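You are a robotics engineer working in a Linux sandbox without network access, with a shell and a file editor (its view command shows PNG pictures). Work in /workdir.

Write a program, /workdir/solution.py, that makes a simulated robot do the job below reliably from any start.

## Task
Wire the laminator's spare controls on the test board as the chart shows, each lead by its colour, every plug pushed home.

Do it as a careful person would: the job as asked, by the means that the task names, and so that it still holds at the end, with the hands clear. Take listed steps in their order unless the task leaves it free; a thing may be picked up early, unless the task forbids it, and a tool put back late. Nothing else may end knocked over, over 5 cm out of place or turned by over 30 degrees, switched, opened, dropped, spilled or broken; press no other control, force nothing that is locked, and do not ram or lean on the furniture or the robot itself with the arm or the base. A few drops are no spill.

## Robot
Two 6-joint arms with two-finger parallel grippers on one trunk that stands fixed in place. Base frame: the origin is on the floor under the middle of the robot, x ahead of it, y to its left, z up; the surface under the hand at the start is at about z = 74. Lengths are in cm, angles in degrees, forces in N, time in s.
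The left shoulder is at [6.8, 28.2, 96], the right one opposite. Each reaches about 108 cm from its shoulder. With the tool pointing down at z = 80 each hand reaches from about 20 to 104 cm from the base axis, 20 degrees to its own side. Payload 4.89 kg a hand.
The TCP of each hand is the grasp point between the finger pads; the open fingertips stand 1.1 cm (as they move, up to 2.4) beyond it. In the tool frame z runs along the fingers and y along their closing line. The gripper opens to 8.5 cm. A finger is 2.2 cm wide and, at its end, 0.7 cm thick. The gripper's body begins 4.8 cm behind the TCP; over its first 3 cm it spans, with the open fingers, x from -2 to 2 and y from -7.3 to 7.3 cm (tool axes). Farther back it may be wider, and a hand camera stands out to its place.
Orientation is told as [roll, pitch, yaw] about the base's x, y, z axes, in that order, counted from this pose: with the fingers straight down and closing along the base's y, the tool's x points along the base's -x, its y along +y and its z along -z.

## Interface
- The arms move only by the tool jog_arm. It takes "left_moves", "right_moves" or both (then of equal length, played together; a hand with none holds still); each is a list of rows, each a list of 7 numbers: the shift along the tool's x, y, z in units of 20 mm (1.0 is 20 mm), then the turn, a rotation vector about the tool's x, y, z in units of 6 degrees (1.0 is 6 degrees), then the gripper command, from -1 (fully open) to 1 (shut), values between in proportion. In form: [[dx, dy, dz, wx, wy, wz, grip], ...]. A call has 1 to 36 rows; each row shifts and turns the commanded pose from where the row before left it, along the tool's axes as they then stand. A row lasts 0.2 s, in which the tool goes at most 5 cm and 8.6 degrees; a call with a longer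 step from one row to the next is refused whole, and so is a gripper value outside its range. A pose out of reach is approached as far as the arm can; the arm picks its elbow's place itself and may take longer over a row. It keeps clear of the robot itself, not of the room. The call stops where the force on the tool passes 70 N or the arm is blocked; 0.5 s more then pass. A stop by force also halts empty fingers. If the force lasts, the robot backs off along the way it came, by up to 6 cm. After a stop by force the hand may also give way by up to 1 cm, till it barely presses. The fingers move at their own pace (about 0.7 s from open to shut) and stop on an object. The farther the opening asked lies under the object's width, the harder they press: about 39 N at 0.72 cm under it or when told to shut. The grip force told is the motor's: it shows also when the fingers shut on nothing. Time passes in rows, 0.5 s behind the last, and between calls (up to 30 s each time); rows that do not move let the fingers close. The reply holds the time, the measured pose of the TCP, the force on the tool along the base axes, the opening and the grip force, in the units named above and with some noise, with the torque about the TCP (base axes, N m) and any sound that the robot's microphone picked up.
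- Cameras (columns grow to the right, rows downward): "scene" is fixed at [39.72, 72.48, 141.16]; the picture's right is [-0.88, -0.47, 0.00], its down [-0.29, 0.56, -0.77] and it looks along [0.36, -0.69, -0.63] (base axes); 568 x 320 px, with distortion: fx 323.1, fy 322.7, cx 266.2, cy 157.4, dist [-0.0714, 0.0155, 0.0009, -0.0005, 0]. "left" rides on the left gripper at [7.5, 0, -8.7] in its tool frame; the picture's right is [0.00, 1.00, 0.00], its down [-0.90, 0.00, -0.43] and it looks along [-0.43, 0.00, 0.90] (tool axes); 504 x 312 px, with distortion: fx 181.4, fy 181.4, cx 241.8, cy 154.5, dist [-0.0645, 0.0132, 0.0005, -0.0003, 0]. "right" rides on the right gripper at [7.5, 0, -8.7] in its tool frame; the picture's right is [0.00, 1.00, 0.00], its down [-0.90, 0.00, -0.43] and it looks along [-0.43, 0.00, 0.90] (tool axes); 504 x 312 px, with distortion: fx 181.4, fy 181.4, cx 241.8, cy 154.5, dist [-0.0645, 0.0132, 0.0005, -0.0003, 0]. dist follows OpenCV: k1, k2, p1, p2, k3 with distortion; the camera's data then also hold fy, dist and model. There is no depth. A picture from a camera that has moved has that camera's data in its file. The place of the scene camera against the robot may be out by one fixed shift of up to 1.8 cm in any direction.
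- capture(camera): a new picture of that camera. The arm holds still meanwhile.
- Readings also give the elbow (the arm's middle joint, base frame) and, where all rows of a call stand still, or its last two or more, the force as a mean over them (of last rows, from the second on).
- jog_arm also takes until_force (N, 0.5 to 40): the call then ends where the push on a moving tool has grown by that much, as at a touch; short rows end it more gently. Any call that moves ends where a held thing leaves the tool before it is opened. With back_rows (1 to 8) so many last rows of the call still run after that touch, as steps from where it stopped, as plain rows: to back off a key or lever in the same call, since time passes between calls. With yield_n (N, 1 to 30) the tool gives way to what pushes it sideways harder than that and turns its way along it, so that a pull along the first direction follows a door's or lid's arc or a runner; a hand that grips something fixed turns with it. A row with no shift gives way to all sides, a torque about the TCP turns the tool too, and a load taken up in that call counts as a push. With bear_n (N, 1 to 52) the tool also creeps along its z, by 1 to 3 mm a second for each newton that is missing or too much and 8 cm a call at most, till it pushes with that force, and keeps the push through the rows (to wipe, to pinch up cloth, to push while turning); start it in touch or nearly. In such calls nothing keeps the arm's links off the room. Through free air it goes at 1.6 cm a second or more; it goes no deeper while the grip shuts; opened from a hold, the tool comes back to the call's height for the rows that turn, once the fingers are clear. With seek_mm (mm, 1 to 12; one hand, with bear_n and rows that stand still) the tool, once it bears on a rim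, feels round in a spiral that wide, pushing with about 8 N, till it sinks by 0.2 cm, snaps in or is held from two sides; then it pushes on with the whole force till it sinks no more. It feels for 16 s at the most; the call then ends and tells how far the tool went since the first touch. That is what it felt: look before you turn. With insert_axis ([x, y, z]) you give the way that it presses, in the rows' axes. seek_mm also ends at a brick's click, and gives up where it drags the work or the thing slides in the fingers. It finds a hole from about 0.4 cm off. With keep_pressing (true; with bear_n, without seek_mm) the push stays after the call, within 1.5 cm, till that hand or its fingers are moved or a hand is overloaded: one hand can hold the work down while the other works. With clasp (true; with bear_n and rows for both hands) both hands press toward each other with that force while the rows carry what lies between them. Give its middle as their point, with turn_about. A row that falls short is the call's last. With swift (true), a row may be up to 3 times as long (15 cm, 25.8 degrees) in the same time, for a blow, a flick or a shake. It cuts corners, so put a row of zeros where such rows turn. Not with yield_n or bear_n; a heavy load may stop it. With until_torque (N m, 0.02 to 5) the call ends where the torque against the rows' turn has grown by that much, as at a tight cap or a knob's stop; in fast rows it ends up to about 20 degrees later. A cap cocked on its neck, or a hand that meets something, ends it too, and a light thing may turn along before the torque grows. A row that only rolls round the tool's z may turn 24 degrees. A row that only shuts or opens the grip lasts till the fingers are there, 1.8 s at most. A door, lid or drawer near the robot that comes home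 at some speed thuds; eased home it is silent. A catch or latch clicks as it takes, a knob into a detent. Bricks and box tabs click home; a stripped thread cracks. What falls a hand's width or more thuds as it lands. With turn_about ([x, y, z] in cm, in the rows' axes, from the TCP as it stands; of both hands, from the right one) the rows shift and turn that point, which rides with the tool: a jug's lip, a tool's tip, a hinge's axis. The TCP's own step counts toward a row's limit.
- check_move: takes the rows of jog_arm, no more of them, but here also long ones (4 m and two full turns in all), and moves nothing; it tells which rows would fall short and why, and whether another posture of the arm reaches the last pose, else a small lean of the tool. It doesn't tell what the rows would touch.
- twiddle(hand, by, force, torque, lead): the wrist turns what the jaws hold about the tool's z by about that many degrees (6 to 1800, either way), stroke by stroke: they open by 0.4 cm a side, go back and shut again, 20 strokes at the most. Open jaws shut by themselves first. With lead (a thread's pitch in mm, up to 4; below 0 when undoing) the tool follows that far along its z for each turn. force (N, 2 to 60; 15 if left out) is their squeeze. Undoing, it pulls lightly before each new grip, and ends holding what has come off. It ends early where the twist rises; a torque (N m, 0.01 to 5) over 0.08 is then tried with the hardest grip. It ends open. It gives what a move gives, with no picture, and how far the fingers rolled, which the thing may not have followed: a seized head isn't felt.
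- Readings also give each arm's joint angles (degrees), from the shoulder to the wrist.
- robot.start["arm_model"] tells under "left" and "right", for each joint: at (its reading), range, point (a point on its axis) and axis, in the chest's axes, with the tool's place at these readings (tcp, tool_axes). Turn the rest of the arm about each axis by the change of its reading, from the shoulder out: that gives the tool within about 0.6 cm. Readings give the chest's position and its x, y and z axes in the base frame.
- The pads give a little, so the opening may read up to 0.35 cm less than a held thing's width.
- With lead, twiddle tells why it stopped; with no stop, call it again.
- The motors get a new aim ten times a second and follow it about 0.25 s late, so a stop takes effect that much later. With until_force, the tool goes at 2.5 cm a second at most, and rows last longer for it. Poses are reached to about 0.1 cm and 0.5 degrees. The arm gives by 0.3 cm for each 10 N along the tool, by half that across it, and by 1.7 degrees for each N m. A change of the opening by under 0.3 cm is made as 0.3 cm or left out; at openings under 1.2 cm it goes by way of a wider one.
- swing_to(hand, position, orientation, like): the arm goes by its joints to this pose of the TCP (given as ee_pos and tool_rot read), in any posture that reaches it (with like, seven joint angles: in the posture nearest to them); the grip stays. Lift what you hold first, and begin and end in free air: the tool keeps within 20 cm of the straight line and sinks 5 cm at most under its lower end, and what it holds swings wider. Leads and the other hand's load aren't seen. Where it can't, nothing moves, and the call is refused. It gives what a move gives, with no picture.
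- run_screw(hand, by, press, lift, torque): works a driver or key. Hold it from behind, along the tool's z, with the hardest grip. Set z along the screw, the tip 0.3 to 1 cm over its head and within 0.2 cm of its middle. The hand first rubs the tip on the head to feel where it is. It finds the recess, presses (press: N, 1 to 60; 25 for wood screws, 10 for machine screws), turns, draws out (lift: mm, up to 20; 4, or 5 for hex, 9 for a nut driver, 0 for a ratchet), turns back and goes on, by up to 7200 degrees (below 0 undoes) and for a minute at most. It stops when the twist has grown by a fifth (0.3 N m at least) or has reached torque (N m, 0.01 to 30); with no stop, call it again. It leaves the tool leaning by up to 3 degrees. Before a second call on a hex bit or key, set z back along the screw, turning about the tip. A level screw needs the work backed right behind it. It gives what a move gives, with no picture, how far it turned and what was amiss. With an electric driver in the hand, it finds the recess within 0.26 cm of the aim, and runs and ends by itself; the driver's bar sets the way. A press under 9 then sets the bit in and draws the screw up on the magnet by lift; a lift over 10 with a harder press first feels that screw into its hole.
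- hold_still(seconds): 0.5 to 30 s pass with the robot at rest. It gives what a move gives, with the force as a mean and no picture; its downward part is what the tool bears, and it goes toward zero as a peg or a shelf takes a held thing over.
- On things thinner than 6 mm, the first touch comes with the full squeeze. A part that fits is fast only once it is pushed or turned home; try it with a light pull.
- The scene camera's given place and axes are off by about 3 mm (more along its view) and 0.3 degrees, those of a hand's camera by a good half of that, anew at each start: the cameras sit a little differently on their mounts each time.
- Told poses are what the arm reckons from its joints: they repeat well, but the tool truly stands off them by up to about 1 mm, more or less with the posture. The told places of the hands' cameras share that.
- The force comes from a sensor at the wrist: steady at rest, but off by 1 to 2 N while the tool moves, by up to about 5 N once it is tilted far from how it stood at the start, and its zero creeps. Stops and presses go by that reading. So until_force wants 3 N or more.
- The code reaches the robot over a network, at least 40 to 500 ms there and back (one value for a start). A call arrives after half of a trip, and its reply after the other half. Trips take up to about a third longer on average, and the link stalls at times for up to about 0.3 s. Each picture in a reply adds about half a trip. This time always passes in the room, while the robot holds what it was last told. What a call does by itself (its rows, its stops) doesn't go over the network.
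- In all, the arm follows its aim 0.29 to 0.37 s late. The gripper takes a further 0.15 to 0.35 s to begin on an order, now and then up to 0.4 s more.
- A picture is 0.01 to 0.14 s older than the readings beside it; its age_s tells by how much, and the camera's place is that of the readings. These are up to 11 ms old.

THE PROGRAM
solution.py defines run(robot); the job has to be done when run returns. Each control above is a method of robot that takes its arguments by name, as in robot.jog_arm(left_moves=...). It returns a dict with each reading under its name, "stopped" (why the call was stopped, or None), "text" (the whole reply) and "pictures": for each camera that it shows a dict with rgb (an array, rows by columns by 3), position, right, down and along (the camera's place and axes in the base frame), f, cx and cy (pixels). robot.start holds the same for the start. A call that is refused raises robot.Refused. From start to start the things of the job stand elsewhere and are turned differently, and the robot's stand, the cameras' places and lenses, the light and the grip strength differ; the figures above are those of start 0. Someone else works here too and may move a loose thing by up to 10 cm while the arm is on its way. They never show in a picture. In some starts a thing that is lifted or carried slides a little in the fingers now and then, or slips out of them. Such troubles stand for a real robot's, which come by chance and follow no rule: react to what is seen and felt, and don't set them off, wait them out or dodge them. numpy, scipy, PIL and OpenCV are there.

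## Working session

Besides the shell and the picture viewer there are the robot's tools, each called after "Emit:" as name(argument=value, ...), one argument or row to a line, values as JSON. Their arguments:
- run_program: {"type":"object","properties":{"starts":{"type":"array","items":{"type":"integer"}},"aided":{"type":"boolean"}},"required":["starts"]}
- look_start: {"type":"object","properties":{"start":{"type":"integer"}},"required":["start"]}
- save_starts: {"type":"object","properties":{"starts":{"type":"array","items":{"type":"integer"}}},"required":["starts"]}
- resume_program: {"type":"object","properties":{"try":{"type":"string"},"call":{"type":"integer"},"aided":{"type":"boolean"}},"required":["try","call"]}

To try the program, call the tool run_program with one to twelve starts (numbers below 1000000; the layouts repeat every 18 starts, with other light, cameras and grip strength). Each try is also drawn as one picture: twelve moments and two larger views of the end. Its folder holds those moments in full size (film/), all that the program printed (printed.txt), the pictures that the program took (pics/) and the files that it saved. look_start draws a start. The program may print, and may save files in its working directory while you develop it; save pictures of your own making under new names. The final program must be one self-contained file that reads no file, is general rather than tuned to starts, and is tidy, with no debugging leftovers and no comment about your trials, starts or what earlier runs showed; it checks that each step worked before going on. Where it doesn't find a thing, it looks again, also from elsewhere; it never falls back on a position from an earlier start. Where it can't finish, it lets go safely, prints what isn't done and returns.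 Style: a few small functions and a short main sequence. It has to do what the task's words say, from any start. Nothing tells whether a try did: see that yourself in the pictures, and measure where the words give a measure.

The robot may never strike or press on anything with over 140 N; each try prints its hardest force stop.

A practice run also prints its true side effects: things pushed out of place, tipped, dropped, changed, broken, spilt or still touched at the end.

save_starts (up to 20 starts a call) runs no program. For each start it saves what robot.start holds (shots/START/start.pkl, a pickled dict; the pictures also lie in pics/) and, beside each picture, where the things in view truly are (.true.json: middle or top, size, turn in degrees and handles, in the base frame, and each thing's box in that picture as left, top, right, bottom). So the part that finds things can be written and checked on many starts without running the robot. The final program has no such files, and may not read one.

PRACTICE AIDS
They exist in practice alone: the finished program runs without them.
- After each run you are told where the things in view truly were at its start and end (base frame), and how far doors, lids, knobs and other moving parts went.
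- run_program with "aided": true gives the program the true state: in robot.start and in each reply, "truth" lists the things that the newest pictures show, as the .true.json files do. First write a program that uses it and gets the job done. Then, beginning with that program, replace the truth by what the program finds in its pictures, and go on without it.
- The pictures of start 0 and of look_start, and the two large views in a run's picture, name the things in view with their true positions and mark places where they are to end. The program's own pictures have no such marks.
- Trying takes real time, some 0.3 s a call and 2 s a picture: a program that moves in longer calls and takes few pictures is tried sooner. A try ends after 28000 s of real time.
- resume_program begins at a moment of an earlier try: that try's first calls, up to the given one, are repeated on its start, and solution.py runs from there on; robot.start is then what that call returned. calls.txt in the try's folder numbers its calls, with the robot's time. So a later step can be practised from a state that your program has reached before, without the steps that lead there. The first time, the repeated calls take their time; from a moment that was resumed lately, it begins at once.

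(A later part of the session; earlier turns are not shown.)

```bash
cd /workdir && ls && cat core.py
```

```text
base.py
cam.py
core.py
dev.py
pics
runs
see.py
shots
solution.py
start0
tmp
"""Wires the laminator's test board as its chart shows.

Lengths are in cm, angles in degrees, forces in N, all in the base frame.
"""
import cv2
import numpy as np
from scipy.ndimage import distance_transform_edt, map_coordinates
from scipy.optimize import least_squares, minimize
from scipy.spatial.transform import Rotation

# The chart: the two sockets that each lead joins.
CHART = {'purple': ('counter stop', 'drive stop'),
         'blue': ('feeler signal', 'counter feeler'),
         'orange': ('power unit B', 'thermostat power'),
         'red': ('counter power', 'power unit A'),
         'yellow': ('thermostat switch', 'relay coil'),
         'white': ('power unit C', 'relay line'),
         'black': ('relay load', 'heater power'),
         'green': ('thermostat probe', 'heater probe')}
# The board's modules and their sockets, from left to right.
MODULES = {'feeler': ['signal'], 'counter': ['feeler', 'stop', 'power'], 'drive': ['stop'],
           'power unit': ['A', 'B', 'C'], 'thermostat': ['power', 'switch', 'probe'],
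           'relay': ['line', 'coil', 'load'], 'heater': ['probe', 'power']}
ROW = [(number, f'{module} {name}') for number, module in enumerate(MODULES) for name in MODULES[module]]
# How far each socket lies to the left of the board's middle.
SOCKETS = {name: 40.8 - 4.8 * index - 1.6 * number for index, (number, name) in enumerate(ROW)}
# The leads are wired from right to left, so that no finished loop comes to lie over a loose plug.
ORDER = sorted(CHART, key=lambda colour: max(SOCKETS[end] for end in CHART[colour]))
# The length of each lead's pins.
PINS = {colour: 1.4 if colour in ('blue', 'purple', 'yellow', 'green') else 0.9 for colour in CHART}
# Hue, its tolerance and the saturation of the coloured leads, relative to the table's colour.
HUES = {'blue': (104, 12, 0.34), 'purple': (80, 13, 0.24), 'red': (-20, 25, 0.19),
        'orange': (-61, 16, 0.20), 'yellow': (-93, 17, 0.20), 'green': (177, 30, 0.18)}

TABLE = 74.0
SOCKET_Z = TABLE + 4.0
RADIUS, HALF = 0.7, 1.3     # a plug's body: its radius and half its length
LYING = TABLE + RADIUS      # the height of a lying plug's axis
TILT = 12.0                 # the hand leans back by this much, to stay clear of the modules
OPEN = 2.3                  # the opening around a plug
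SPACING = 5.5               # between the two plugs of a lead that is laid aside
WALL = 43.2                 # the arm nears the wall once its wrist is this far right of the board's middle
UP = np.array([0.0, 0.0, 1.0])


def ramp(value, zero, one):
    return np.clip((value - zero) / (one - zero), 0, 1)


def heading(yaw, pitch=0.0):
    yaw, pitch = np.radians([yaw, pitch])
    return np.array([np.cos(yaw) * np.cos(pitch), np.sin(yaw) * np.cos(pitch), np.sin(pitch)])


def hand_axes(tilt=0.0, yaw=0.0, roll=0.0):
    """The tool's axes, as columns, with the fingers tilted from straight down toward the heading yaw."""
    return Rotation.from_euler('xyz', [roll, -tilt, yaw], degrees=True).as_matrix() @ np.diag([-1.0, 1.0, -1.0])


def socket_at(board, name):
    """The middle of a socket on the board = (x, y, yaw)."""
    return np.array([board[0], board[1], SOCKET_Z]) + SOCKETS[name] * heading(board[2] + 90)


def mounted(picture, mount):
    """The camera's place and axes (as rows), corrected by how it sits on its mount (shift, turn)."""
    axes = np.array([picture['right'], picture['down'], picture['along']], float)
    return picture['position'] + mount[:3] @ axes, Rotation.from_rotvec(mount[3:], degrees=True).as_matrix() @ axes


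# ---------------------------------------------------------------- seeing

class View:
    """A hand camera's picture, split into how much of each pixel each lead covers."""

    def __init__(self, picture, mount, face):
        self.picture = picture
        self.eye, self.axes = mounted(picture, mount)
        self.lens = np.array([[picture['f'], 0, picture['cx']], [0, picture['fy'], picture['cy']], [0, 0, 1]])
        rgb = np.float32(picture['rgb']) + 1
        self.grey = rgb.mean(2)
        row, col = np.float32(np.indices(self.grey.shape))
        past_fingers = row < picture['cy'] + 10 + 0.75 * np.maximum(0, abs(col - picture['cx']) - 37)
        self.unhidden = np.float32(past_fingers)
        flat = cv2.undistortPoints(np.dstack([col, row]).reshape(-1, 1, 2), self.lens, np.array(picture['dist'], float))
        rays = np.dstack([flat.reshape(*row.shape, 2), np.ones_like(row)]) @ self.axes
        ground_x = self.eye[0] + rays[..., 0] * (TABLE - self.eye[2]) / np.minimum(rays[..., 2], -1e-3)
        self.split(rgb, past_fingers & (ground_x < face - 0.3))

    def split(self, rgb, region):
        """Sets seen (where the table is the background), cover (for each lead) and any (for all of them)."""
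        wood = region & (rgb[..., 0] > 1.25 * rgb[..., 2])
        ratio = rgb / np.median(rgb[wood if wood.any() else ~wood], axis=0)
        r, g, b = np.moveaxis(ratio / ratio.sum(2, keepdims=True), 2, 0)
        tint, light = (r - g) / 2 ** 0.5 + 1j * (2 * b - r - g) / 6 ** 0.5, ratio.mean(2)
        bare = cv2.erode(np.float32(wood & (abs(tint) < 0.04) & (light > 0.55) & (light < 1.5)), np.ones((3, 3)))
        self.seen = np.zeros_like(bare)
        if bare.any():
            self.seen = cv2.fillConvexPoly(self.seen, cv2.convexHull(cv2.findNonZero(bare)), 1) * region
        shade = (cv2.GaussianBlur(bare * light, (0, 0), 12) + 1e-3) / (cv2.GaussianBlur(bare, (0, 0), 12) + 1e-3)
        light, warmth = light / shade, (ratio[..., 0] - 0.63 * ratio[..., 2]) / 0.37 / shade
        cover = {}
        for colour, (hue, spread, full) in HUES.items():
            off = abs(np.angle(tint * np.exp(-1j * np.radians(hue)), deg=True))
            cover[colour] = ramp(abs(tint), 0.2 * full, 0.8 * full) * ramp(off, spread + 3, spread - 3)
        cover['blue'] *= ramp(abs(tint), 0.12, 0.17)
        fringe = cv2.dilate(np.max(list(cover.values()), axis=0), np.ones((3, 3)))
        colourless = ramp(abs(tint - (-0.03 + 0.08j)), 0.11, 0.07) * (1 - fringe)
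        cover['white'] = colourless * ramp(light, 1.1, 1.5)
        cover['black'] = colourless * ramp(light, 1.0, 0.85) * ramp(warmth, 0.55, 0.15)
        self.cover = {colour: np.float32(cover[colour] * self.seen) for colour in cover}
        self.any = np.max(list(self.cover.values()), axis=0)

    def sample(self, points, *layers):
        """Each layer's values where the points appear in the picture."""
        x, y, z = np.moveaxis((points - self.eye) @ self.axes.T, -1, 0)
        x, y = np.clip([x, y] / np.maximum(z, 0.1), -2, 2)
        k1, k2, p1, p2, k3 = self.picture['dist']
        r2 = x * x + y * y
        gain = 1 + r2 * (k1 + r2 * (k2 + r2 * k3))
        col = self.lens[0, 2] + self.lens[0, 0] * (x * gain + 2 * p1 * x * y + p2 * (r2 + 2 * x * x))
        row = self.lens[1, 2] + self.lens[1, 1] * (y * gain + 2 * p2 * x * y + p1 * (r2 + 2 * y * y))
        return [map_coordinates(layer, [row, col], order=1) for layer in layers]

    def evidence(self, points, colour):
        """A lead's cover at the points, and how much that counts: another lead may hide it."""
        cover, anything, seen = self.sample(points, self.cover[colour], self.any, self.seen)
        return cover, seen * (1 - 0.8 * (anything - cover))


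def ring_match(view, middle, yaw, reach, cell):
    """How much the places of an upright plane within reach (up, sideways) of middle look like a socket."""
    size = round(0.95 / cell)
    rows, cols = (round(extent / cell) + size for extent in reach)
    up, left = np.mgrid[-rows:rows + 1, -cols:cols + 1] * cell
    points = middle + left[..., None] * heading(yaw + 90) + up[..., None] * UP
    grey, unhidden = view.sample(points, view.grey, view.unhidden)
    ring = np.float32(ramp(np.hypot(*np.mgrid[-size:size + 1, -size:size + 1]) * cell, 0.45, 0.8))
    inner = np.s_[size:-size, size:-size]
    return cv2.matchTemplate(grey, ring, cv2.TM_CCOEFF_NORMED) * cv2.erode(unhidden, np.ones_like(ring))[inner], points[inner]


def search_board(views):
    """The board's rough pose: where its row of sockets meets the most rings."""
    def rings(view, x):
        match = ring_match(view, np.array([x, 0, SOCKET_Z]), 0, (0.3, 60), 0.15)[0]
        return cv2.dilate(ramp(match, 0.5, 0.9), np.ones((1, 3))).max(0)
    xs = np.arange(78, 98, 0.25)
    votes = np.array([sum(rings(view, x) for view in views) for x in xs])
    x, y, yaw = np.meshgrid(xs, np.arange(-15, 15, 0.15), np.radians(np.arange(-10, 10.1, 0.5)))
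    score = sum(map_coordinates(votes, [(x - left * np.sin(yaw) - xs[0]) / 0.25, (y + left * np.cos(yaw) + 60) / 0.15], order=1)
                for left in SOCKETS.values())
    best = score.argmax()
    return np.array([x.flat[best], y.flat[best], np.degrees(yaw.flat[best])])


def fit_board(views):
    """The board's pose and the camera's mount that explain the rings seen, or None where too few agree."""
    board, sightings = search_board(views), []
    for view in views:
        for name in SOCKETS:
            match, points = ring_match(view, socket_at(board, name), board[2], (1.1, 1.1), 0.03)
            sight = points.reshape(-1, 3)[match.argmax()] - view.eye
            if match.max() > 0.8 and np.linalg.norm(sight) < 40:
                sightings.append((view.picture, name, view.axes @ sight / np.linalg.norm(sight)))

    def misses(p):
        cameras = [mounted(picture, p[3:]) for picture, _, _ in sightings]
        return np.array([np.cross(socket_at(p, name) - eye, sight @ axes) for (eye, axes), (_, name, sight) in zip(cameras, sightings)])
    if len(sightings) < 10:
        return None
    p = least_squares(lambda p: np.r_[misses(p).ravel(), p[3:] * [0.3, 0.3, 0.1, 0.3, 0.3, 0.3]],
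                      np.r_[board, np.zeros(6)], loss='cauchy', f_scale=0.1).x
    log('board', p, len(sightings), np.median(np.linalg.norm(misses(p), axis=1)))
    return (p[:3], p[3:]) if np.mean(np.linalg.norm(misses(p), axis=1) < 0.2) > 0.75 else None


def outline(along, across, slant=0.0):
    """The silhouette of a plug's body and sleeve; slant rounds the ends as an oblique view does."""
    bulge = slant * np.sqrt(np.maximum(0, RADIUS ** 2 - across ** 2))
    body = np.maximum(abs(across) - RADIUS, (abs(along) - HALF - bulge) / np.hypot(1, slant))
    sleeve = np.maximum(abs(across) - np.interp(along, [-2.6, -2.4, -HALF], [0.2, 0.3, 0.4]), along)
    return ramp(np.minimum(body, sleeve), 0.1, -0.1)


def misfit(pose, views, colour):
    """How much the views differ from a plug at pose = (x, y, z, yaw, pitch); its twin may lie against one side."""
    along, across = np.mgrid[-30:25, -11:12] * 0.1
    axis, missing, spare, total = heading(*pose[3:]), 20.0, 0.0, 20.0
    for view in views:
        sight = (pose[:3] - view.eye) / np.linalg.norm(pose[:3] - view.eye)
        side = np.cross(axis, sight)
        sine = np.linalg.norm(side)
        cover, weight = view.evidence(pose[:3] + along[..., None] * axis + across[..., None] * side / sine, colour)
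        error = cover - outline(along, across, abs(axis @ sight) / sine)
        missing += (weight * np.minimum(error, 0) ** 2).sum()
        spare += weight * np.maximum(error, 0) ** 2
        total += weight.sum()
    lesser, greater = sorted([spare[across < -0.45].sum(), spare[across > 0.45].sum()])
    return (missing + spare.sum() - 0.7 * (greater - lesser)) / total


def fit_plug(pose, views, colour, steps):
    """The plug's pose, near the given one, that best explains the views."""
    def cost(p):
        return misfit(p, views, colour) + 0.002 * (p[2] - LYING) ** 2 + 1e-5 * p[4] ** 2
    simplex = np.vstack([pose, pose + np.diag([0.2, 0.2, 0.3, 5, -6])])
    return minimize(cost, pose, method='Nelder-Mead', options={'initial_simplex': simplex, 'maxfev': steps}).x


def settled(plug):
    """The pose made exact where the plug evidently rests on the table."""
    pitch = 0.0 if -2.5 < plug[4] < 6 else plug[4]
    resting = LYING + HALF * abs(np.sin(np.radians(pitch)))
    return np.array([plug[0], plug[1], resting if plug[2] < resting + 0.3 else plug[2] - 0.1, plug[3], pitch])


def find_plugs(views, colour, middle, reach, steps, cell=0.15):
    """The poses of a lead's loose plugs within reach (x, y) of middle, the surest first."""
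    x, y = np.meshgrid(*[np.arange(m - r, m + r, cell) for m, r in zip(middle, reach)])
    covers, weights = np.swapaxes([v.evidence(np.dstack([x, y, np.full_like(x, LYING)]), colour) for v in views], 0, 1)
    plan = np.float32((covers * weights).sum(0) / (weights.sum(0) + 0.05))
    dy, dx = np.mgrid[-24:25, -24:25] * cell
    yaws, scores, plugs = np.arange(-180, 180, 10), [], []
    for cos, sin, _ in map(heading, yaws):
        along, across = dx * cos + dy * sin, dy * cos - dx * sin
        kernel = np.float32((2 * outline(along, across) - 1) * (abs(across) < 1.15) * (abs(along + 0.4) < 3))
        scores.append(cv2.filter2D(plan, -1, kernel / kernel[kernel > 0].sum(), borderType=cv2.BORDER_CONSTANT))
    score, turn = np.max(scores, axis=0), np.argmax(scores, axis=0)
    for at in (score.argmax() for _ in range(4) if score.max() > 0.3):
        pose = fit_plug(np.array([x.flat[at], y.flat[at], LYING, yaws[turn.flat[at]], 0]), views, colour, steps)
        score[np.hypot(x - x.flat[at], y - y.flat[at]) < 1.3] = 0
        log('  cand', colour, pose, misfit(pose, views, colour))
        if misfit(pose, views, colour) < 0.125 and pose[2] < SOCKET_Z - 1 and all(np.linalg.norm((pose - other)[:3]) > 1.2 for other in plugs):
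            plugs.append(pose)
    return sorted(plugs, key=lambda pose: misfit(pose, views, colour))


def refit(plug, views, colour):
    """The plug's pose from closer views, tried both ways round; None if they do not show it."""
    poses = [fit_plug(plug * [1, 1, 1, 1, way] + [0, 0, 0, 90 - 90 * way, 0], views, colour, steps) for way, steps in ((1, 250), (-1, 80))]
    pose = min(poses, key=lambda pose: misfit(pose, views, colour))
    return pose if misfit(pose, views, colour) < 0.125 else None


def occupied(views, points, colours):
    """How surely a lead of one of these colours is at each point: all views that see the point must show it."""
    samples = np.array([view.sample(points, view.seen, *[view.cover[colour] for colour in colours]) for view in views])
    seen, covers = samples[:, :1], samples[:, 1:]
    return ramp((covers + 1 - seen).min(0).max(0), 0.3, 0.7) * (seen.sum((0, 1)) > 1.5)


def crowding(views, pose, colour):
    """How much lies where the fingers would come down around a pose: cm2 higher up, and a share of those on the table."""
    along, across, up = np.mgrid[-17:15:2, -21:22, -5:42:2] * 0.1
    points = (pose[:3] + (along - 0.15 * up)[..., None] * heading(pose[3])
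              + across[..., None] * heading(pose[3] + 90) + up[..., None] * UP)
    there = np.maximum(occupied(views, points, [other for other in CHART if other != colour]),
< truncated lines 271-334 >
... = reply[self.side + '_tool_rot']
        self.pos, self.axes = np.array(reply[self.side + '_ee_pos'], float), hand_axes(-pitch, yaw, roll)
        self.width = reply[self.side + '_grip_width']
        self.snapped = 'snap' in reply.get('text', '')

    def jog(self, rows, **options):
        reply = self.robot.jog_arm(**{self.side + '_moves': [[*map(float, row), self.grip] for row in rows]}, **options)
        self.read(reply)
        if reply['stopped']:
            log('    stop', reply['stopped'], self.pos, self.width)
        return not reply['stopped']

    def move(self, pos, axes=None, step=4.0, **options):
        """Goes straight to a pose, step cm a row; False if something stopped the hand."""
        shift = pos - self.pos
        turn = Rotation.from_matrix(self.axes.T @ (self.axes if axes is None else axes)).as_rotvec(degrees=True)
        count = int(np.clip(np.ceil(max(np.linalg.norm(shift) / step, np.linalg.norm(turn) / 7)), 1, 36))
        on_the_way = [self.axes @ Rotation.from_rotvec(turn * row / count, degrees=True).as_matrix() for row in range(count)]
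        return self.jog([[*(shift @ now / count / 2), *(turn / count / 6)] for now in on_the_way], **options)

    def fingers(self, width):
        self.grip = 1 - 2 * width / 8.5
        self.jog([np.zeros(6)])

    def holds_plug(self):
        return 1.2 < self.width < 1.55

    def past_wall(self, pos, axes):
        """How much too near the wall this pose would bring the arm."""
        return 0.0 if self.board is None else max(0.0, self.board[1] - WALL - (pos[1] - 24.2 * axes[1, 2]))

    def look(self, pos, axes):
        self.move(np.add(pos, [0, self.past_wall(pos, axes), 0]), axes)
        picture = self.robot.capture(camera=self.side)['pictures'][self.side]
        note(self, picture)
        return View(picture, self.mount, np.inf if self.board is None else self.board[0])

    def park(self):
        self.move(np.array([self.pos[0], self.pos[1], max(self.pos[2], TABLE + 20)]))
        self.move(np.array([60, 36 * self.outward, TABLE + 30]), hand_axes())


def find_board(arm):
    """Looks at the arm's half of the board from several sides; the turned wrist also shows how the camera sits."""
    views = []
    for back in (0, 4, -3):
        for x, y, z, tilt, yaw in ((80, 30, 16, 25, -35), (82, 20, 17, 0, 0), (80, 14, 16, 30, 0), (80, -4, 16, 25, 35)):
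            views.append(arm.look([x - back, (y - back) * arm.outward, TABLE + z], hand_axes(tilt, yaw * arm.outward)))
        found = fit_board(views)
        if found:
            arm.board, arm.mount = found
            return True
    return False


def survey(arm, y, back=0.0):
    """Three views of the table in front of the board, around y."""
    y, side = max(y, arm.board[1] - WALL + 10), 1 if arm.pos[1] > y else -1
    return [arm.look([arm.board[0] - x - back, y + side * dy, TABLE + 17.5 + back / 2], hand_axes())
            for x, dy in ((11, 10), (6, 0), (11, -10))]


def look_closely(arm, pose):
    """Three views of a plug or cord from above, with the hand turned as for the grasp."""
    ahead, left, axes = heading(pose[3]), heading(pose[3] + 90), hand_axes(TILT, pose[3])
    above = np.array([pose[0], pose[1], TABLE + 11.5])
    spots = [above + forth * ahead + aside * left for forth, aside in ((-1, 6.5), (-1, -6.5), (2.5, 0))]
    return [arm.look([min(x, arm.board[0] - 3.5), y, z], axes) for x, y, z in spots]


def hindrance(arm, views, pose, colour, blocked=()):
    """What speaks against a grasp at this pose; below 1 it can be tried."""
    yaw = (pose[3] + 180) % 360 - 180
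    gripper_x = pose[0] + 6.0 * abs(heading(yaw)[1]) + 0.5
    out_of_reach = gripper_x > arm.board[0] or abs(yaw) > 135 or arm.past_wall(pose, hand_axes(TILT, yaw)) > 0
    tried = sum(np.linalg.norm((pose - other)[:2]) < 1 for other in blocked)
    return crowding(views, pose, colour) + 9 * out_of_reach + tried + 0.001 * abs(yaw)


def descend(arm, target, axes):
    """Brings the open fingers down to the target; False where they meet something well above it."""
    arm.move(np.array([*(target - 1.5 * axes[:, 2] / -axes[2, 2])[:2], TABLE + 10]), axes)
    arm.move(target - 1.5 * axes[:, 2], axes, step=0.5, until_force=4) and arm.move(target, axes, step=0.25, until_force=4)
    log('  down', arm.pos - target)
    return np.linalg.norm(arm.pos - target) < 0.4


def let_go(arm):
    arm.fingers(OPEN)
    arm.move(arm.pos - 4.5 * arm.axes[:, 2], step=1.5)
    arm.move(np.array([arm.pos[0], arm.pos[1], TABLE + 13]))


def grasp(arm, plug):
    """Takes the plug by its body; gives the body's middle and the plug's pitch in the hand, or None."""
    axes = hand_axes(np.clip(TILT + plug[4], 0, 30), plug[3])
    if descend(arm, plug[:3] - 0.35 * heading(*plug[3:]) - 2.05 * axes[:, 2], axes):
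        arm.fingers(0)
        log('  shut', arm.width)
        if arm.holds_plug():
            return (plug[:3] - arm.pos) @ arm.axes * [1, 0, 1], np.clip(TILT + plug[4], 0, 30) - plug[4]
    log('  FAILED grasp')
    let_go(arm)


def carry(arm, pos, axes, pull, height=9.0, tail_up=0.0):
    """Backs the pin out from under any cord, lifts the plug over the other leads and takes it above pos."""
    back, nod = arm.axes[:, 0] * [1, 1, 0], Rotation.from_euler('y', tail_up, degrees=True).as_matrix()
    return (arm.move(arm.pos + 0.5 * UP + 1.8 * back, step=0.5, until_force=pull)
            and arm.move(np.array([*arm.pos[:2], TABLE + height]), arm.axes @ nod, step=0.5, until_force=pull)
            and arm.move(np.array([*pos[:2], TABLE + height]), axes @ nod, step=1, until_force=pull) and arm.holds_plug())


def insert(arm, touching, axes, pin):
    """Feels for the socket around where the pin should touch it and pushes the plug home; True once it snaps in."""
    inward, left, face = heading(arm.board[2]), heading(arm.board[2] + 90), -0.08
    probes = [(0, 0), (0, 1), (0, -1), (0, 0), (0, 2), (0, -2), (1, 0.5), (-1, 0.5), (1, -0.5), (-1, -0.5), (0, 3), (0, -3)]
    if not arm.move(touching - 0.9 * inward, axes, step=0.5, until_force=8):
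        return False
    for aside, up in probes:
        aim = touching + 0.28 * (aside * left + up * UP)
        arm.move(aim + (face - 0.4) * inward, axes)
        arm.move(aim + pin * inward, axes, step=0.2, until_force=10)
        log('  probe', aside, up, arm.pos - touching, arm.snapped)
        depth = (arm.pos - touching) @ inward
        face = min(face, depth)
        for force in (28, 40):
            if depth > face + 0.2 and not arm.snapped and arm.holds_plug():
                arm.move(arm.pos + 2.2 * inward, axes, step=0.12, until_force=force)
                log('  push', force, arm.pos - touching, arm.snapped, arm.width)
        if arm.snapped:
            return True
        slid = (arm.pos - touching) @ inward > pin or not arm.holds_plug()
        arm.move(arm.pos - ((arm.pos - aim) @ inward - face + 0.6) * inward, step=1)
        if slid:
            break
    return False


def put_down(arm, place, held, tilt):
    """Lays the held plug on the table, with its cord lifted clear of the other leads on the way."""
    axes = hand_axes(tilt, place[3])
    target = place[:3] - axes @ held
    if arm.holds_plug():
        carry(arm, target, axes, 8, height=17, tail_up=25)
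        arm.move(np.array([*arm.pos[:2], target[2] + 1]), axes, step=0.5, until_force=7)
        arm.move(np.array([*arm.pos[:2], target[2]]), step=0.25, until_force=4)
        log('  laid', arm.pos - target)
    let_go(arm)


def plan_pull(arm, views, plug, colour, blocked):
    """Where to pinch a plug's cord and how to shift it, so that the plug comes to lie free; None if nowhere."""
    cord, options = trace_cord(views, plug, colour), []
    costs = [hindrance(arm, views, pose, colour, blocked) for pose in cord]
    log('  cord', np.array(costs), cord[-1])
    shifts = [aside * heading(plug[3] + 90) for aside in (-5, -3, 3, 5)]
    swings = [(shift, 0.3 + hindrance(arm, views, plug + np.r_[shift, 0, 0], colour, blocked)) for shift in shifts]
    for index, pinch in list(enumerate(cord))[5:-1]:
        there = occupied(views, pinch[:3] - np.outer([0.5, 0.3, 0.1], UP), [colour]).max()
        draws = [(-length * heading(pinch[3]), costs[length]) for length in range(3, min(len(cord), 10))]
        for shift, cost in draws + swings * (index <= 6):
            end, length = pinch[:3] + shift, np.linalg.norm(shift)
            barred = end[0] < arm.board[0] - 26 or end[0] > arm.board[0] - 4 or arm.past_wall(end, hand_axes()) > 0
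            passed = min(3, max(costs[index:index + 1 + int(length)]))
            options.append((1.5 * costs[index] + 0.3 * passed + 2 * (1 - there) + cost + 9 * barred + 0.02 * length + 0.01 * index, pinch, shift))
    cost, pinch, shift = min(options, key=lambda option: option[0], default=(9, None, None))
    if cost < 9:
        log('  pull', cost, pinch, shift)
        return pinch, shift


def pull_cord(arm, pinch, shift):
    """Pinches a cord that lies on the table and draws it along."""
    target = np.array([pinch[0], pinch[1], TABLE + 2.5])
    if descend(arm, target, hand_axes(0, pinch[3])):
        arm.fingers(0.1)
        log('  pinch', arm.width, np.array(arm.reply[arm.side + '_force']))
        if 0.15 < arm.width < 0.6:
            arm.move(target + 1.5 * UP, step=0.5, until_force=4)
            arm.move(target + 1.5 * UP + shift, step=0.5, until_force=4)
            log('  pulled', arm.pos - target, arm.width)
            arm.move(arm.pos - 0.8 * UP, step=0.5, until_force=4)
    let_go(arm)


# ---------------------------------------------------------------- the job

def loose_plugs(arm, colour, y, count):
    """Views around y and up to count loose plugs of a lead; looks from farther off where one is missing."""
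    for back in (0, 8):
        views = survey(arm, y, back)
        plugs = find_plugs(views, colour, (arm.board[0] - 16, y), (16, 40), 80)[:count]
        if len(plugs) == count:
            break
    return views, plugs


def pick_up(arm, views, plugs, colour, side, blocked):
    """Grasps the plug that lies farther to that side, or frees it by its cord; gives (plug, held, tilt) or None."""
    costs = [hindrance(arm, views, plug, colour, blocked) for plug in plugs]
    log('  crowd', np.array(costs))
    foremost = max(side * plug[1] for plug in plugs)
    cost, plug = min(zip(costs, plugs), key=lambda pair: pair[0] + min(3.5, foremost - side * pair[1][1]))
    if cost < 1.5:
        close = look_closely(arm, plug)
        pose = refit(plug, close, colour)
        log('  plug', *(['none'] if pose is None else [pose, misfit(pose, close, colour), hindrance(arm, close, settled(pose), colour)]))
        if pose is not None and hindrance(arm, close, settled(pose), colour) < 1:
            grip = grasp(arm, settled(pose))
            if grip:
                return pose, *grip
        blocked += [plug, plug]
    else:
        plan = plan_pull(arm, views, plug, colour, blocked)
        if plan:
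            pull_cord(arm, *plan)
            blocked.append(plan[0])
        blocked += [plug, plug]


def make_room(arm, colour):
    """Lays the lead that is wired next after this one aside, out of the stretch which this one will span."""
    limit = max(socket_at(arm.board, end)[1] for end in CHART[colour]) + 2
    follower, halfway, blocked = ORDER[ORDER.index(colour) + 1], False, []
    for _ in range(7):
        log('aside', follower, arm.reply['clock'])
        views, plugs = loose_plugs(arm, follower, limit + 3, 2)
        if not halfway and all(plug[1] > limit for plug in plugs):
            return
        plugs.sort(key=lambda plug: plug[1])
        twin = plugs.pop() if halfway and plugs else None
        taken = plugs and pick_up(arm, views, plugs, follower, 1, blocked)
        if taken:
            put_down(arm, free_place(views, follower, arm.board, limit, twin), *taken[1:])
            halfway = not halfway


def plug_in(arm, colour, socket, held, tilt, pull):
    """Takes the held plug to a socket and pushes it home; True once it has snapped in."""
    axes, inward = hand_axes(tilt, arm.board[2]), heading(arm.board[2])
    touching = socket_at(arm.board, socket) - (HALF + PINS[colour]) * inward - axes @ held
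    return carry(arm, touching - 1.5 * inward, axes, pull) and insert(arm, touching, axes, PINS[colour])


def wire(arm, colour, seated):
    """Plugs in both ends of a lead, the one with the longer way first, looking anew before each step."""
    sockets = {socket: socket_at(arm.board, socket)[1] for socket in CHART[colour]}
    y, pull, blocked = max(sockets.values()) + 3, 7, []
    for _ in range(8):
        free = [socket for socket in sockets if socket not in seated]
        if not free:
            return
        log(colour, free, arm.reply['clock'])
        views, plugs = loose_plugs(arm, colour, y, len(free))
        if not plugs:
            return
        y = np.mean([plug[1] for plug in plugs])
        socket = max(free, key=lambda socket: abs(sockets[socket] - y))
        taken = pick_up(arm, views, plugs, colour, np.sign(sockets[socket] - y), blocked)
        if taken and plug_in(arm, colour, socket, *taken[1:], pull):
            seated.add(socket)
            let_go(arm)
        elif taken:
            log('  FAILED', socket)
            pull = min(pull + 3, 13)
            put_down(arm, np.array([min(taken[0][0], arm.board[0] - 9), taken[0][1], LYING, 0, 0]), *taken[1:])


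def check(arm, seated):
    """Looks down on the arm's sockets and forgets those in which no plug of the right colour is seen."""
    for colour in arm.colours:
        for socket in seated.intersection(CHART[colour]):
            place = socket_at(arm.board, socket)
            view = arm.look(place + [1, 0, 14], hand_axes())
            gaps = np.arange(-0.5, 1.5, 0.1)
            misfits = [misfit(np.r_[place - (HALF + gap) * heading(arm.board[2]), arm.board[2], 0], [view], colour) for gap in gaps]
            log('check', socket, gaps[np.argmin(misfits)], min(misfits))
            if min(misfits) > 0.25:
                seated.discard(socket)


def run(robot):
    arms, seated = [Arm(robot, 'left'), Arm(robot, 'right')], set()
    for arm in arms:
        arm.park()
    for arm in arms:
        if find_board(arm):
            for colour in reversed(arm.colours):
                if colour != ORDER[-1]:
                    make_room(arm, colour)
        arm.park()
    for again in range(3):
        for arm in reversed(arms):
            todo = [colour for colour in arm.colours if not seated.issuperset(CHART[colour])]
            if todo and arm.board is not None:
                for colour in todo:
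                    if colour != ORDER[-1] and not again:
                        make_room(arm, colour)
                    wire(arm, colour, seated)
                check(arm, seated)
                arm.park()
    for colour, ends in CHART.items():
        for end in set(ends) - seated:
            print(f'Not done: no {colour} plug in {end}.')
```

```bash
cd /workdir && cat dev.py && cat tmp/story.py tmp/odd.sh tmp/brief.py tmp/plan.py tmp/rl.py && ls runs
```

```text
import pickle
LOG, PICS, CAP = [], [], 1750
def log(*a):
    LOG.append(' '.join(np.array2string(np.asarray(x, float), precision=2, suppress_small=True, max_line_width=300) if isinstance(x, np.ndarray) or (isinstance(x, tuple) and not isinstance(x[0], str)) else f'{x:.3f}' if isinstance(x, (float, np.floating)) else str(x) for x in a))
def note(arm, picture):
    if arm.reply['clock'] > CAP: raise TimeoutError
    LOG.append(f'    pic {len(PICS)}')
    PICS.append((arm.side, {**picture, 'rgb': None}, arm.mount, arm.board))
_run = run
def run(robot):
    try:
        _run(robot)
    except TimeoutError:
        print('CAP')
    finally:
        open('log.txt', 'w').write('\n'.join(LOG) + '\n')
        pickle.dump(PICS, open('pics.pkl', 'wb'))
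        print('fails', sum('FAILED' in l for l in LOG), 'probes', sum(l.startswith('  probe') for l in LOG), 'grasps', sum(l.startswith('  shut') for l in LOG), 'pulls', sum(l.startswith('  pull ') for l in LOG))
"""Plan views of each survey of a run: story.py RUN FROM TO [ylo yhi] (step numbers); without steps lists them."""
from plan import *
import sys,re
def steps(run):
    L=open(f'/workdir/runs/{run}/log.txt').read().split('\n'); out=[]
    for k,l in enumerate(L):
        if l and l[0]!=' ' and not l.startswith(('board','check')) and k+3<len(L) and L[k+3].startswith('    pic'):
            out.append((int(L[k+1].split()[1]),('A-'+l.split()[1][:3]) if l.startswith('aside') else l.split()[0][:3]+str(l.count("'")//2)))
    return out
def tile(run,i,name,half=22,yc=None,cell=0.16):
    V=[view(run,j) for j in (i,i+1,i+2)]; y=V[1].eye[1] if yc is None else yc
    im=plan(V[1:2],x=(56,89),y=(y-half,y+half),cell=cell)[:int(33/cell),:int(2*half/cell)]
    im=np.ascontiguousarray(im); cv2.putText(im,f'{run[9:]} #{i} {name}',(3,im.shape[0]-4),0,0.45,(255,255,255)); return im
if __name__=='__main__':
    ims=[]
    for arg in sys.argv[1:]:
        run,sel=arg.split(':'); run=run[:3]+'_start'+run[4:]; S=dict(steps(run))
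        for part in sel.split(','):
            a,b=(part.split('-')*2)[:2] if '-' in part else (part,part)
            ims+=[tile(run,i,S[i]) for i in S if int(a)<=i<=int(b)]
    save('a.png',ims,6,1.0); print(len(ims))
#!/bin/bash
# only the unusual steps of the given runs
python /workdir/tmp/brief.py "$@" | grep -v -E '^\w+ t[0-9]+ #[0-9]+ c\[[^]]*\] \([^)]*\) h0\.[0-9]( s)? w1\.[0-9]+( s)? P1\([^)]*\)( push28!)?$' | grep -v -E '^A-\w+ t[0-9]+ #[0-9]+( c\[[^]]*\] \([^)]*\) h0\.[0-9]( s)? w1\.[0-9]+ to\([^)]*\)( s)? laid)?$' | grep -v '^$'
import sys,re
def nums(l): return [float(x) for x in re.findall(r'-?\d+\.?\d*(?:e-?\d+)?',l)]
for run in sys.argv[1:]:
    print('=====',run)
    line='';probes=[];pic=0;checks=[]
    def flush():
        global line,probes
        if probes: line+=' P%d'%len(probes)+('('+probes[-1]+')'); probes=[]
    for l in open(f'/workdir/runs/{run}/log.txt'):
        l=re.sub(r'\s+',' ',l.rstrip('\n')[:400]) if l.startswith(' ') else l.rstrip('\n')
        l=l.replace('[ ','[').replace(' ]',']')
        if l.startswith(' pic'): pic=int(l.split()[1]); continue
        if l.startswith((' cand','board',' cord')): continue
        if l.startswith('check'): checks.append('%.1f/'%float(l.split()[-2])+l.split()[-1][1:4]); continue
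        if l.startswith(' stop'):
            if 'changed by as much' not in l: flush(); line+=' STOP<'+l.split('): ')[-1][:38]+'>'
            elif not probes: line+=' s'
            continue
        if l.startswith(' probe'): probes.append(','.join(l.split()[1:3])+' d%.2f'%nums(l)[2]); continue
        if l.startswith(' push'):
            flush(); line+=' push'+l.split()[1]+('!' if 'True' in l else ':'+l.split('[')[1].split()[0]); continue
        flush()
        n=nums(l)
        if not l.startswith(' '):
            print(line+(' checks '+' '.join(checks) if checks else '')); checks=[]
            line=(l.split()[0][:3]+str(l.count("'")//2) if not l.startswith('aside') else 'A-'+l.split()[1][:3])+' t'+l.split()[-1].split('.')[0]+f' #{pic+1}'
        elif l.startswith(' shut'): line+=' w%.2f'%n[0]
        elif l.startswith(' down'): line+=' dz%.1f'%n[2] if abs(n[2])>0.15 else ''
        elif l.startswith(' crowd'): line+=' c['+' '.join('%.1f'%x for x in n)+']'
        elif l.startswith(' place'): line+=' to(%.0f,%.0f y%.0f r%.1f)'%tuple(n)
        elif l.startswith(' laid'): line+=' laid' if max(map(abs,n))<0.3 else ' LAID%s'%n
        elif l.startswith(' plug none'): line+=' NONE'
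        elif l.startswith(' plug'): line+=' (%.0f,%.0f z%.1f y%.0f p%.0f) h%.1f'%(n[0],n[1],n[2]-74,n[3],n[4],n[-1])
        elif l.startswith(' pull '): line+=' PULL%.1f@(%.0f,%.0f y%.0f)+(%.0f,%.0f)'%(n[0],n[1],n[2],n[4],n[6],n[7])
        elif l.startswith(' pinch'): line+=' pw%.2f f%.0f'%(n[0],n[3])
        elif l.startswith(' pulled'): line+=' ->(%.0f,%.0f)'%(n[0],n[1])
        else: line+=l.replace('FAILED','FAIL')
    flush(); print(line+(' checks '+' '.join(checks) if checks else ''))
from rl import *
def plan(views,x=(50,92),y=(-62,66),cell=0.12,z=74.3):
    X,Y=np.meshgrid(np.arange(x[1],x[0],-cell),np.arange(y[1],y[0],-cell),indexing='ij')
    P=np.dstack([X,Y,np.full_like(X,z)]); out=np.zeros(X.shape+(3,)); best=np.full(X.shape,1e9)
    for v in views:
        rgb=np.float32(v.picture['rgb']); r,g,b,u=v.sample(P,rgb[...,0],rgb[...,1],rgb[...,2],v.unhidden)
        d=np.linalg.norm(P-v.eye,axis=2)+1e9*(u<0.99)+1e9*(((P-v.eye)@v.axes[2])<3); m=d<best; best[m]=d[m]; out[m]=np.dstack([r,g,b])[m]
    out=out.astype(np.uint8)
    for yy in range(-60,61,10):
        c=int((y[1]-yy)/cell); cv2.line(out,(c,0),(c,8),(255,255,0)); cv2.putText(out,str(yy),(c+2,12),0,0.35,(255,255,0))
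    for xx in range(50,91,10):
        r=int((x[1]-xx)/cell); cv2.line(out,(0,r),(8,r),(255,255,0)); cv2.putText(out,str(xx),(9,r+3),0,0.35,(255,255,0))
    return out
import sys,time,glob,pickle; sys.path.insert(0,'/workdir')
import numpy as np, cv2, core
from mont import save
core.log=lambda *a:None
from core import *
np.set_printoptions(precision=2,suppress=True,linewidth=200)
_c={}
def pics(run):
    if run not in _c:
        P=pickle.load(open(f'/workdir/runs/{run}/pics.pkl','rb'))
        F=[f for f in sorted(glob.glob(f'/workdir/runs/{run}/pics/*.png'),key=lambda f:int(f.split('/')[-1].split('_')[0])) if '/000_' not in f]
        _c[run]=(P,F)
    return _c[run]
def pic(run,i):
    P,F=pics(run); side,p,mount,board=P[i]
    return {**p,'rgb':cv2.imread(F[i])[...,::-1].copy()},mount,board
def view(run,i):
    p,mount,board=pic(run,i); return View(p,mount,np.inf if board is None else board[0])
def img(run,i,label=True):
    im=np.ascontiguousarray(pic(run,i)[0]['rgb'][::-1,::-1])
    if label: cv2.putText(im,f'{run[4:]} #{i}',(3,12),0,0.4,(255,255,0))
    return im
PAL=dict(blue=(40,90,255),purple=(170,40,230),red=(255,30,30),orange=(255,140,0),yellow=(255,255,0),green=(0,220,0),white=(255,255,255),black=(0,255,255))
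def paint(v):
    im=v.seen[...,None]*np.array([45,45,45.])
    for c in PAL: im=im+v.cover[c][...,None]*np.array(PAL[c])
    return np.clip(im,0,255).astype(np.uint8)[::-1,::-1]
002_start0
003_start0
004_start0
004_start18
004_start36
005_start0
005_start1
005_start10
005_start12
005_start14
005_start15
005_start2
005_start5
005_start9
006_start0
006_start18
007_start0
007_start1
007_start10
007_start12
007_start2
007_start5
008_start0
008_start1
008_start10
008_start12
008_start2
008_start3
008_start4
008_start5
008_start6
008_start7
009_start0
009_start1
009_start10
009_start11
009_start12
009_start4
009_start5
009_start6
009_start8
009_start9
010_start1
010_start10
010_start11
010_start12
010_start13
010_start14
010_start2
010_start4
010_start5
010_start6
010_start8
010_start9
```

```bash
cd /workdir && sed -n 262,340p core.py
```

```text
def trace_cord(views, plug, colour):
    """Poses 1 cm apart from the plug along its cord, as far as that lies on the table; each heads toward the plug."""
    poses = [np.r_[plug[:2] - back * heading(plug[3])[:2], LYING, plug[3], 0] for back in range(4)]
    turns, reach = np.arange(-36, 37, 3), np.arange(0.5, 2.6, 0.25)
    for _ in range(18):
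        ways = np.array([heading(poses[-1][3] + turn) for turn in turns])
        points = poses[-1][:3] - 0.4 * UP - ways[:, None] * reach[:, None]
        covers, weights = np.swapaxes([view.evidence(points, colour) for view in views], 0, 1)
        score = (covers * weights).sum((0, 2)) / (weights.sum((0, 2)) + 1) - 0.003 * abs(turns)
        if score.max() < 0.25:
            break
        poses.append(poses[-1] + np.r_[-ways[score.argmax()], turns[score.argmax()], 0])
    return poses


def free_place(views, colour, board, limit, twin):
    """The pose for a lead's left plug, or for its right one beside the twin, with the most room left of y = limit.

    The plugs need bare table; the cord has to keep off the leads that are wired before it.
    """
    cell, corner = 0.3, np.array([board[0] - 38, limit - 20])
    points = np.dstack([*(np.mgrid[:124, :200] * cell + corner[:, None, None]), np.full((124, 200), LYING - 0.3)])
    seen, *covers = np.sum([view.sample(points, view.seen, *[view.cover[other] for other in ORDER]) for view in views], axis=0)
    lying, rank = np.array(covers) > 0.2 * seen + 0.05, ORDER.index(colour)
    earlier, later = lying[:rank].any(0), lying[rank + 1:].any(0)
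    x, y, yaw = np.meshgrid(board[0] - np.arange(8, 16.1, 0.5), limit + np.arange(4, 26, 0.5), np.radians(np.arange(-30, 31, 10)))

    def spot(forth, aside):
        return np.array([x + forth * np.cos(yaw) - aside * np.sin(yaw), y + forth * np.sin(yaw) + aside * np.cos(yaw)])

    def room(taken, forths, enough):
        distance = np.minimum(distance_transform_edt(~taken) * cell, enough)
        return np.min([map_coordinates(distance, ((spot(forth, aside).T - corner) / cell).T, order=1, mode='nearest')
                       for forth in forths for aside in (-SPACING / 2, SPACING / 2)], axis=0)
    ahead = points[..., 1][lying[rank - 1] & (points[..., 0] > board[0] - 20)]
    score = (room(earlier | later | (seen < 0.9), range(-2, 3), 3) + room(earlier, range(-16, 3), 3) + 0.2 * room(later, range(-16, -2), 2)
             - 2 * (y < np.median(np.r_[ahead, limit])) - 0.6 * abs(yaw) - 0.06 * abs(x - board[0] + 12) - 0.03 * (y - limit))
    if twin is not None:
        score -= 0.6 * np.linalg.norm(spot(0, SPACING / 2).T - twin[:2], axis=-1).T
    best = np.unravel_index(score.argmax(), score.shape)
    place = np.r_[spot(0, SPACING / 2 if twin is None else -SPACING / 2)[:, *best], LYING, np.degrees(yaw[best]), 0]
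    log('  place', place[0], place[1], place[3], score[best])
    return place


# ---------------------------------------------------------------- moving

class Arm:
    """One arm with its camera, and the board as this arm sees it."""

    def __init__(self, robot, side):
        self.robot, self.side, self.outward = robot, side, 1 if side == 'left' else -1
        self.colours = [colour for colour in ORDER if sum(SOCKETS[end] for end in CHART[colour]) * self.outward > 0]
        self.grip = 1 - 2 * OPEN / 8.5
        self.board, self.mount = None, np.zeros(6)
        self.read(robot.start)

    def read(self, reply):
        self.reply = reply
        roll, pitch, yaw = reply[self.side + '_tool_rot']
        self.pos, self.axes = np.array(reply[self.side + '_ee_pos'], float), hand_axes(-pitch, yaw, roll)
        self.width = reply[self.side + '_grip_width']
        self.snapped = 'snap' in reply.get('text', '')

    def jog(self, rows, **options):
        reply = self.robot.jog_arm(**{self.side + '_moves': [[*map(float, row), self.grip] for row in rows]}, **options)
        self.read(reply)
        if reply['stopped']:
            log('    stop', reply['stopped'], self.pos, self.width)
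        return not reply['stopped']

    def move(self, pos, axes=None, step=4.0, **options):
        """Goes straight to a pose, step cm a row; False if something stopped the hand."""
        shift = pos - self.pos
        turn = Rotation.from_matrix(self.axes.T @ (self.axes if axes is None else axes)).as_rotvec(degrees=True)
        count = int(np.clip(np.ceil(max(np.linalg.norm(shift) / step, np.linalg.norm(turn) / 7)), 1, 36))
        on_the_way = [self.axes @ Rotation.from_rotvec(turn * row / count, degrees=True).as_matrix() for row in range(count)]
        return self.jog([[*(shift @ now / count / 2), *(turn / count / 6)] for now in on_the_way], **options)
```

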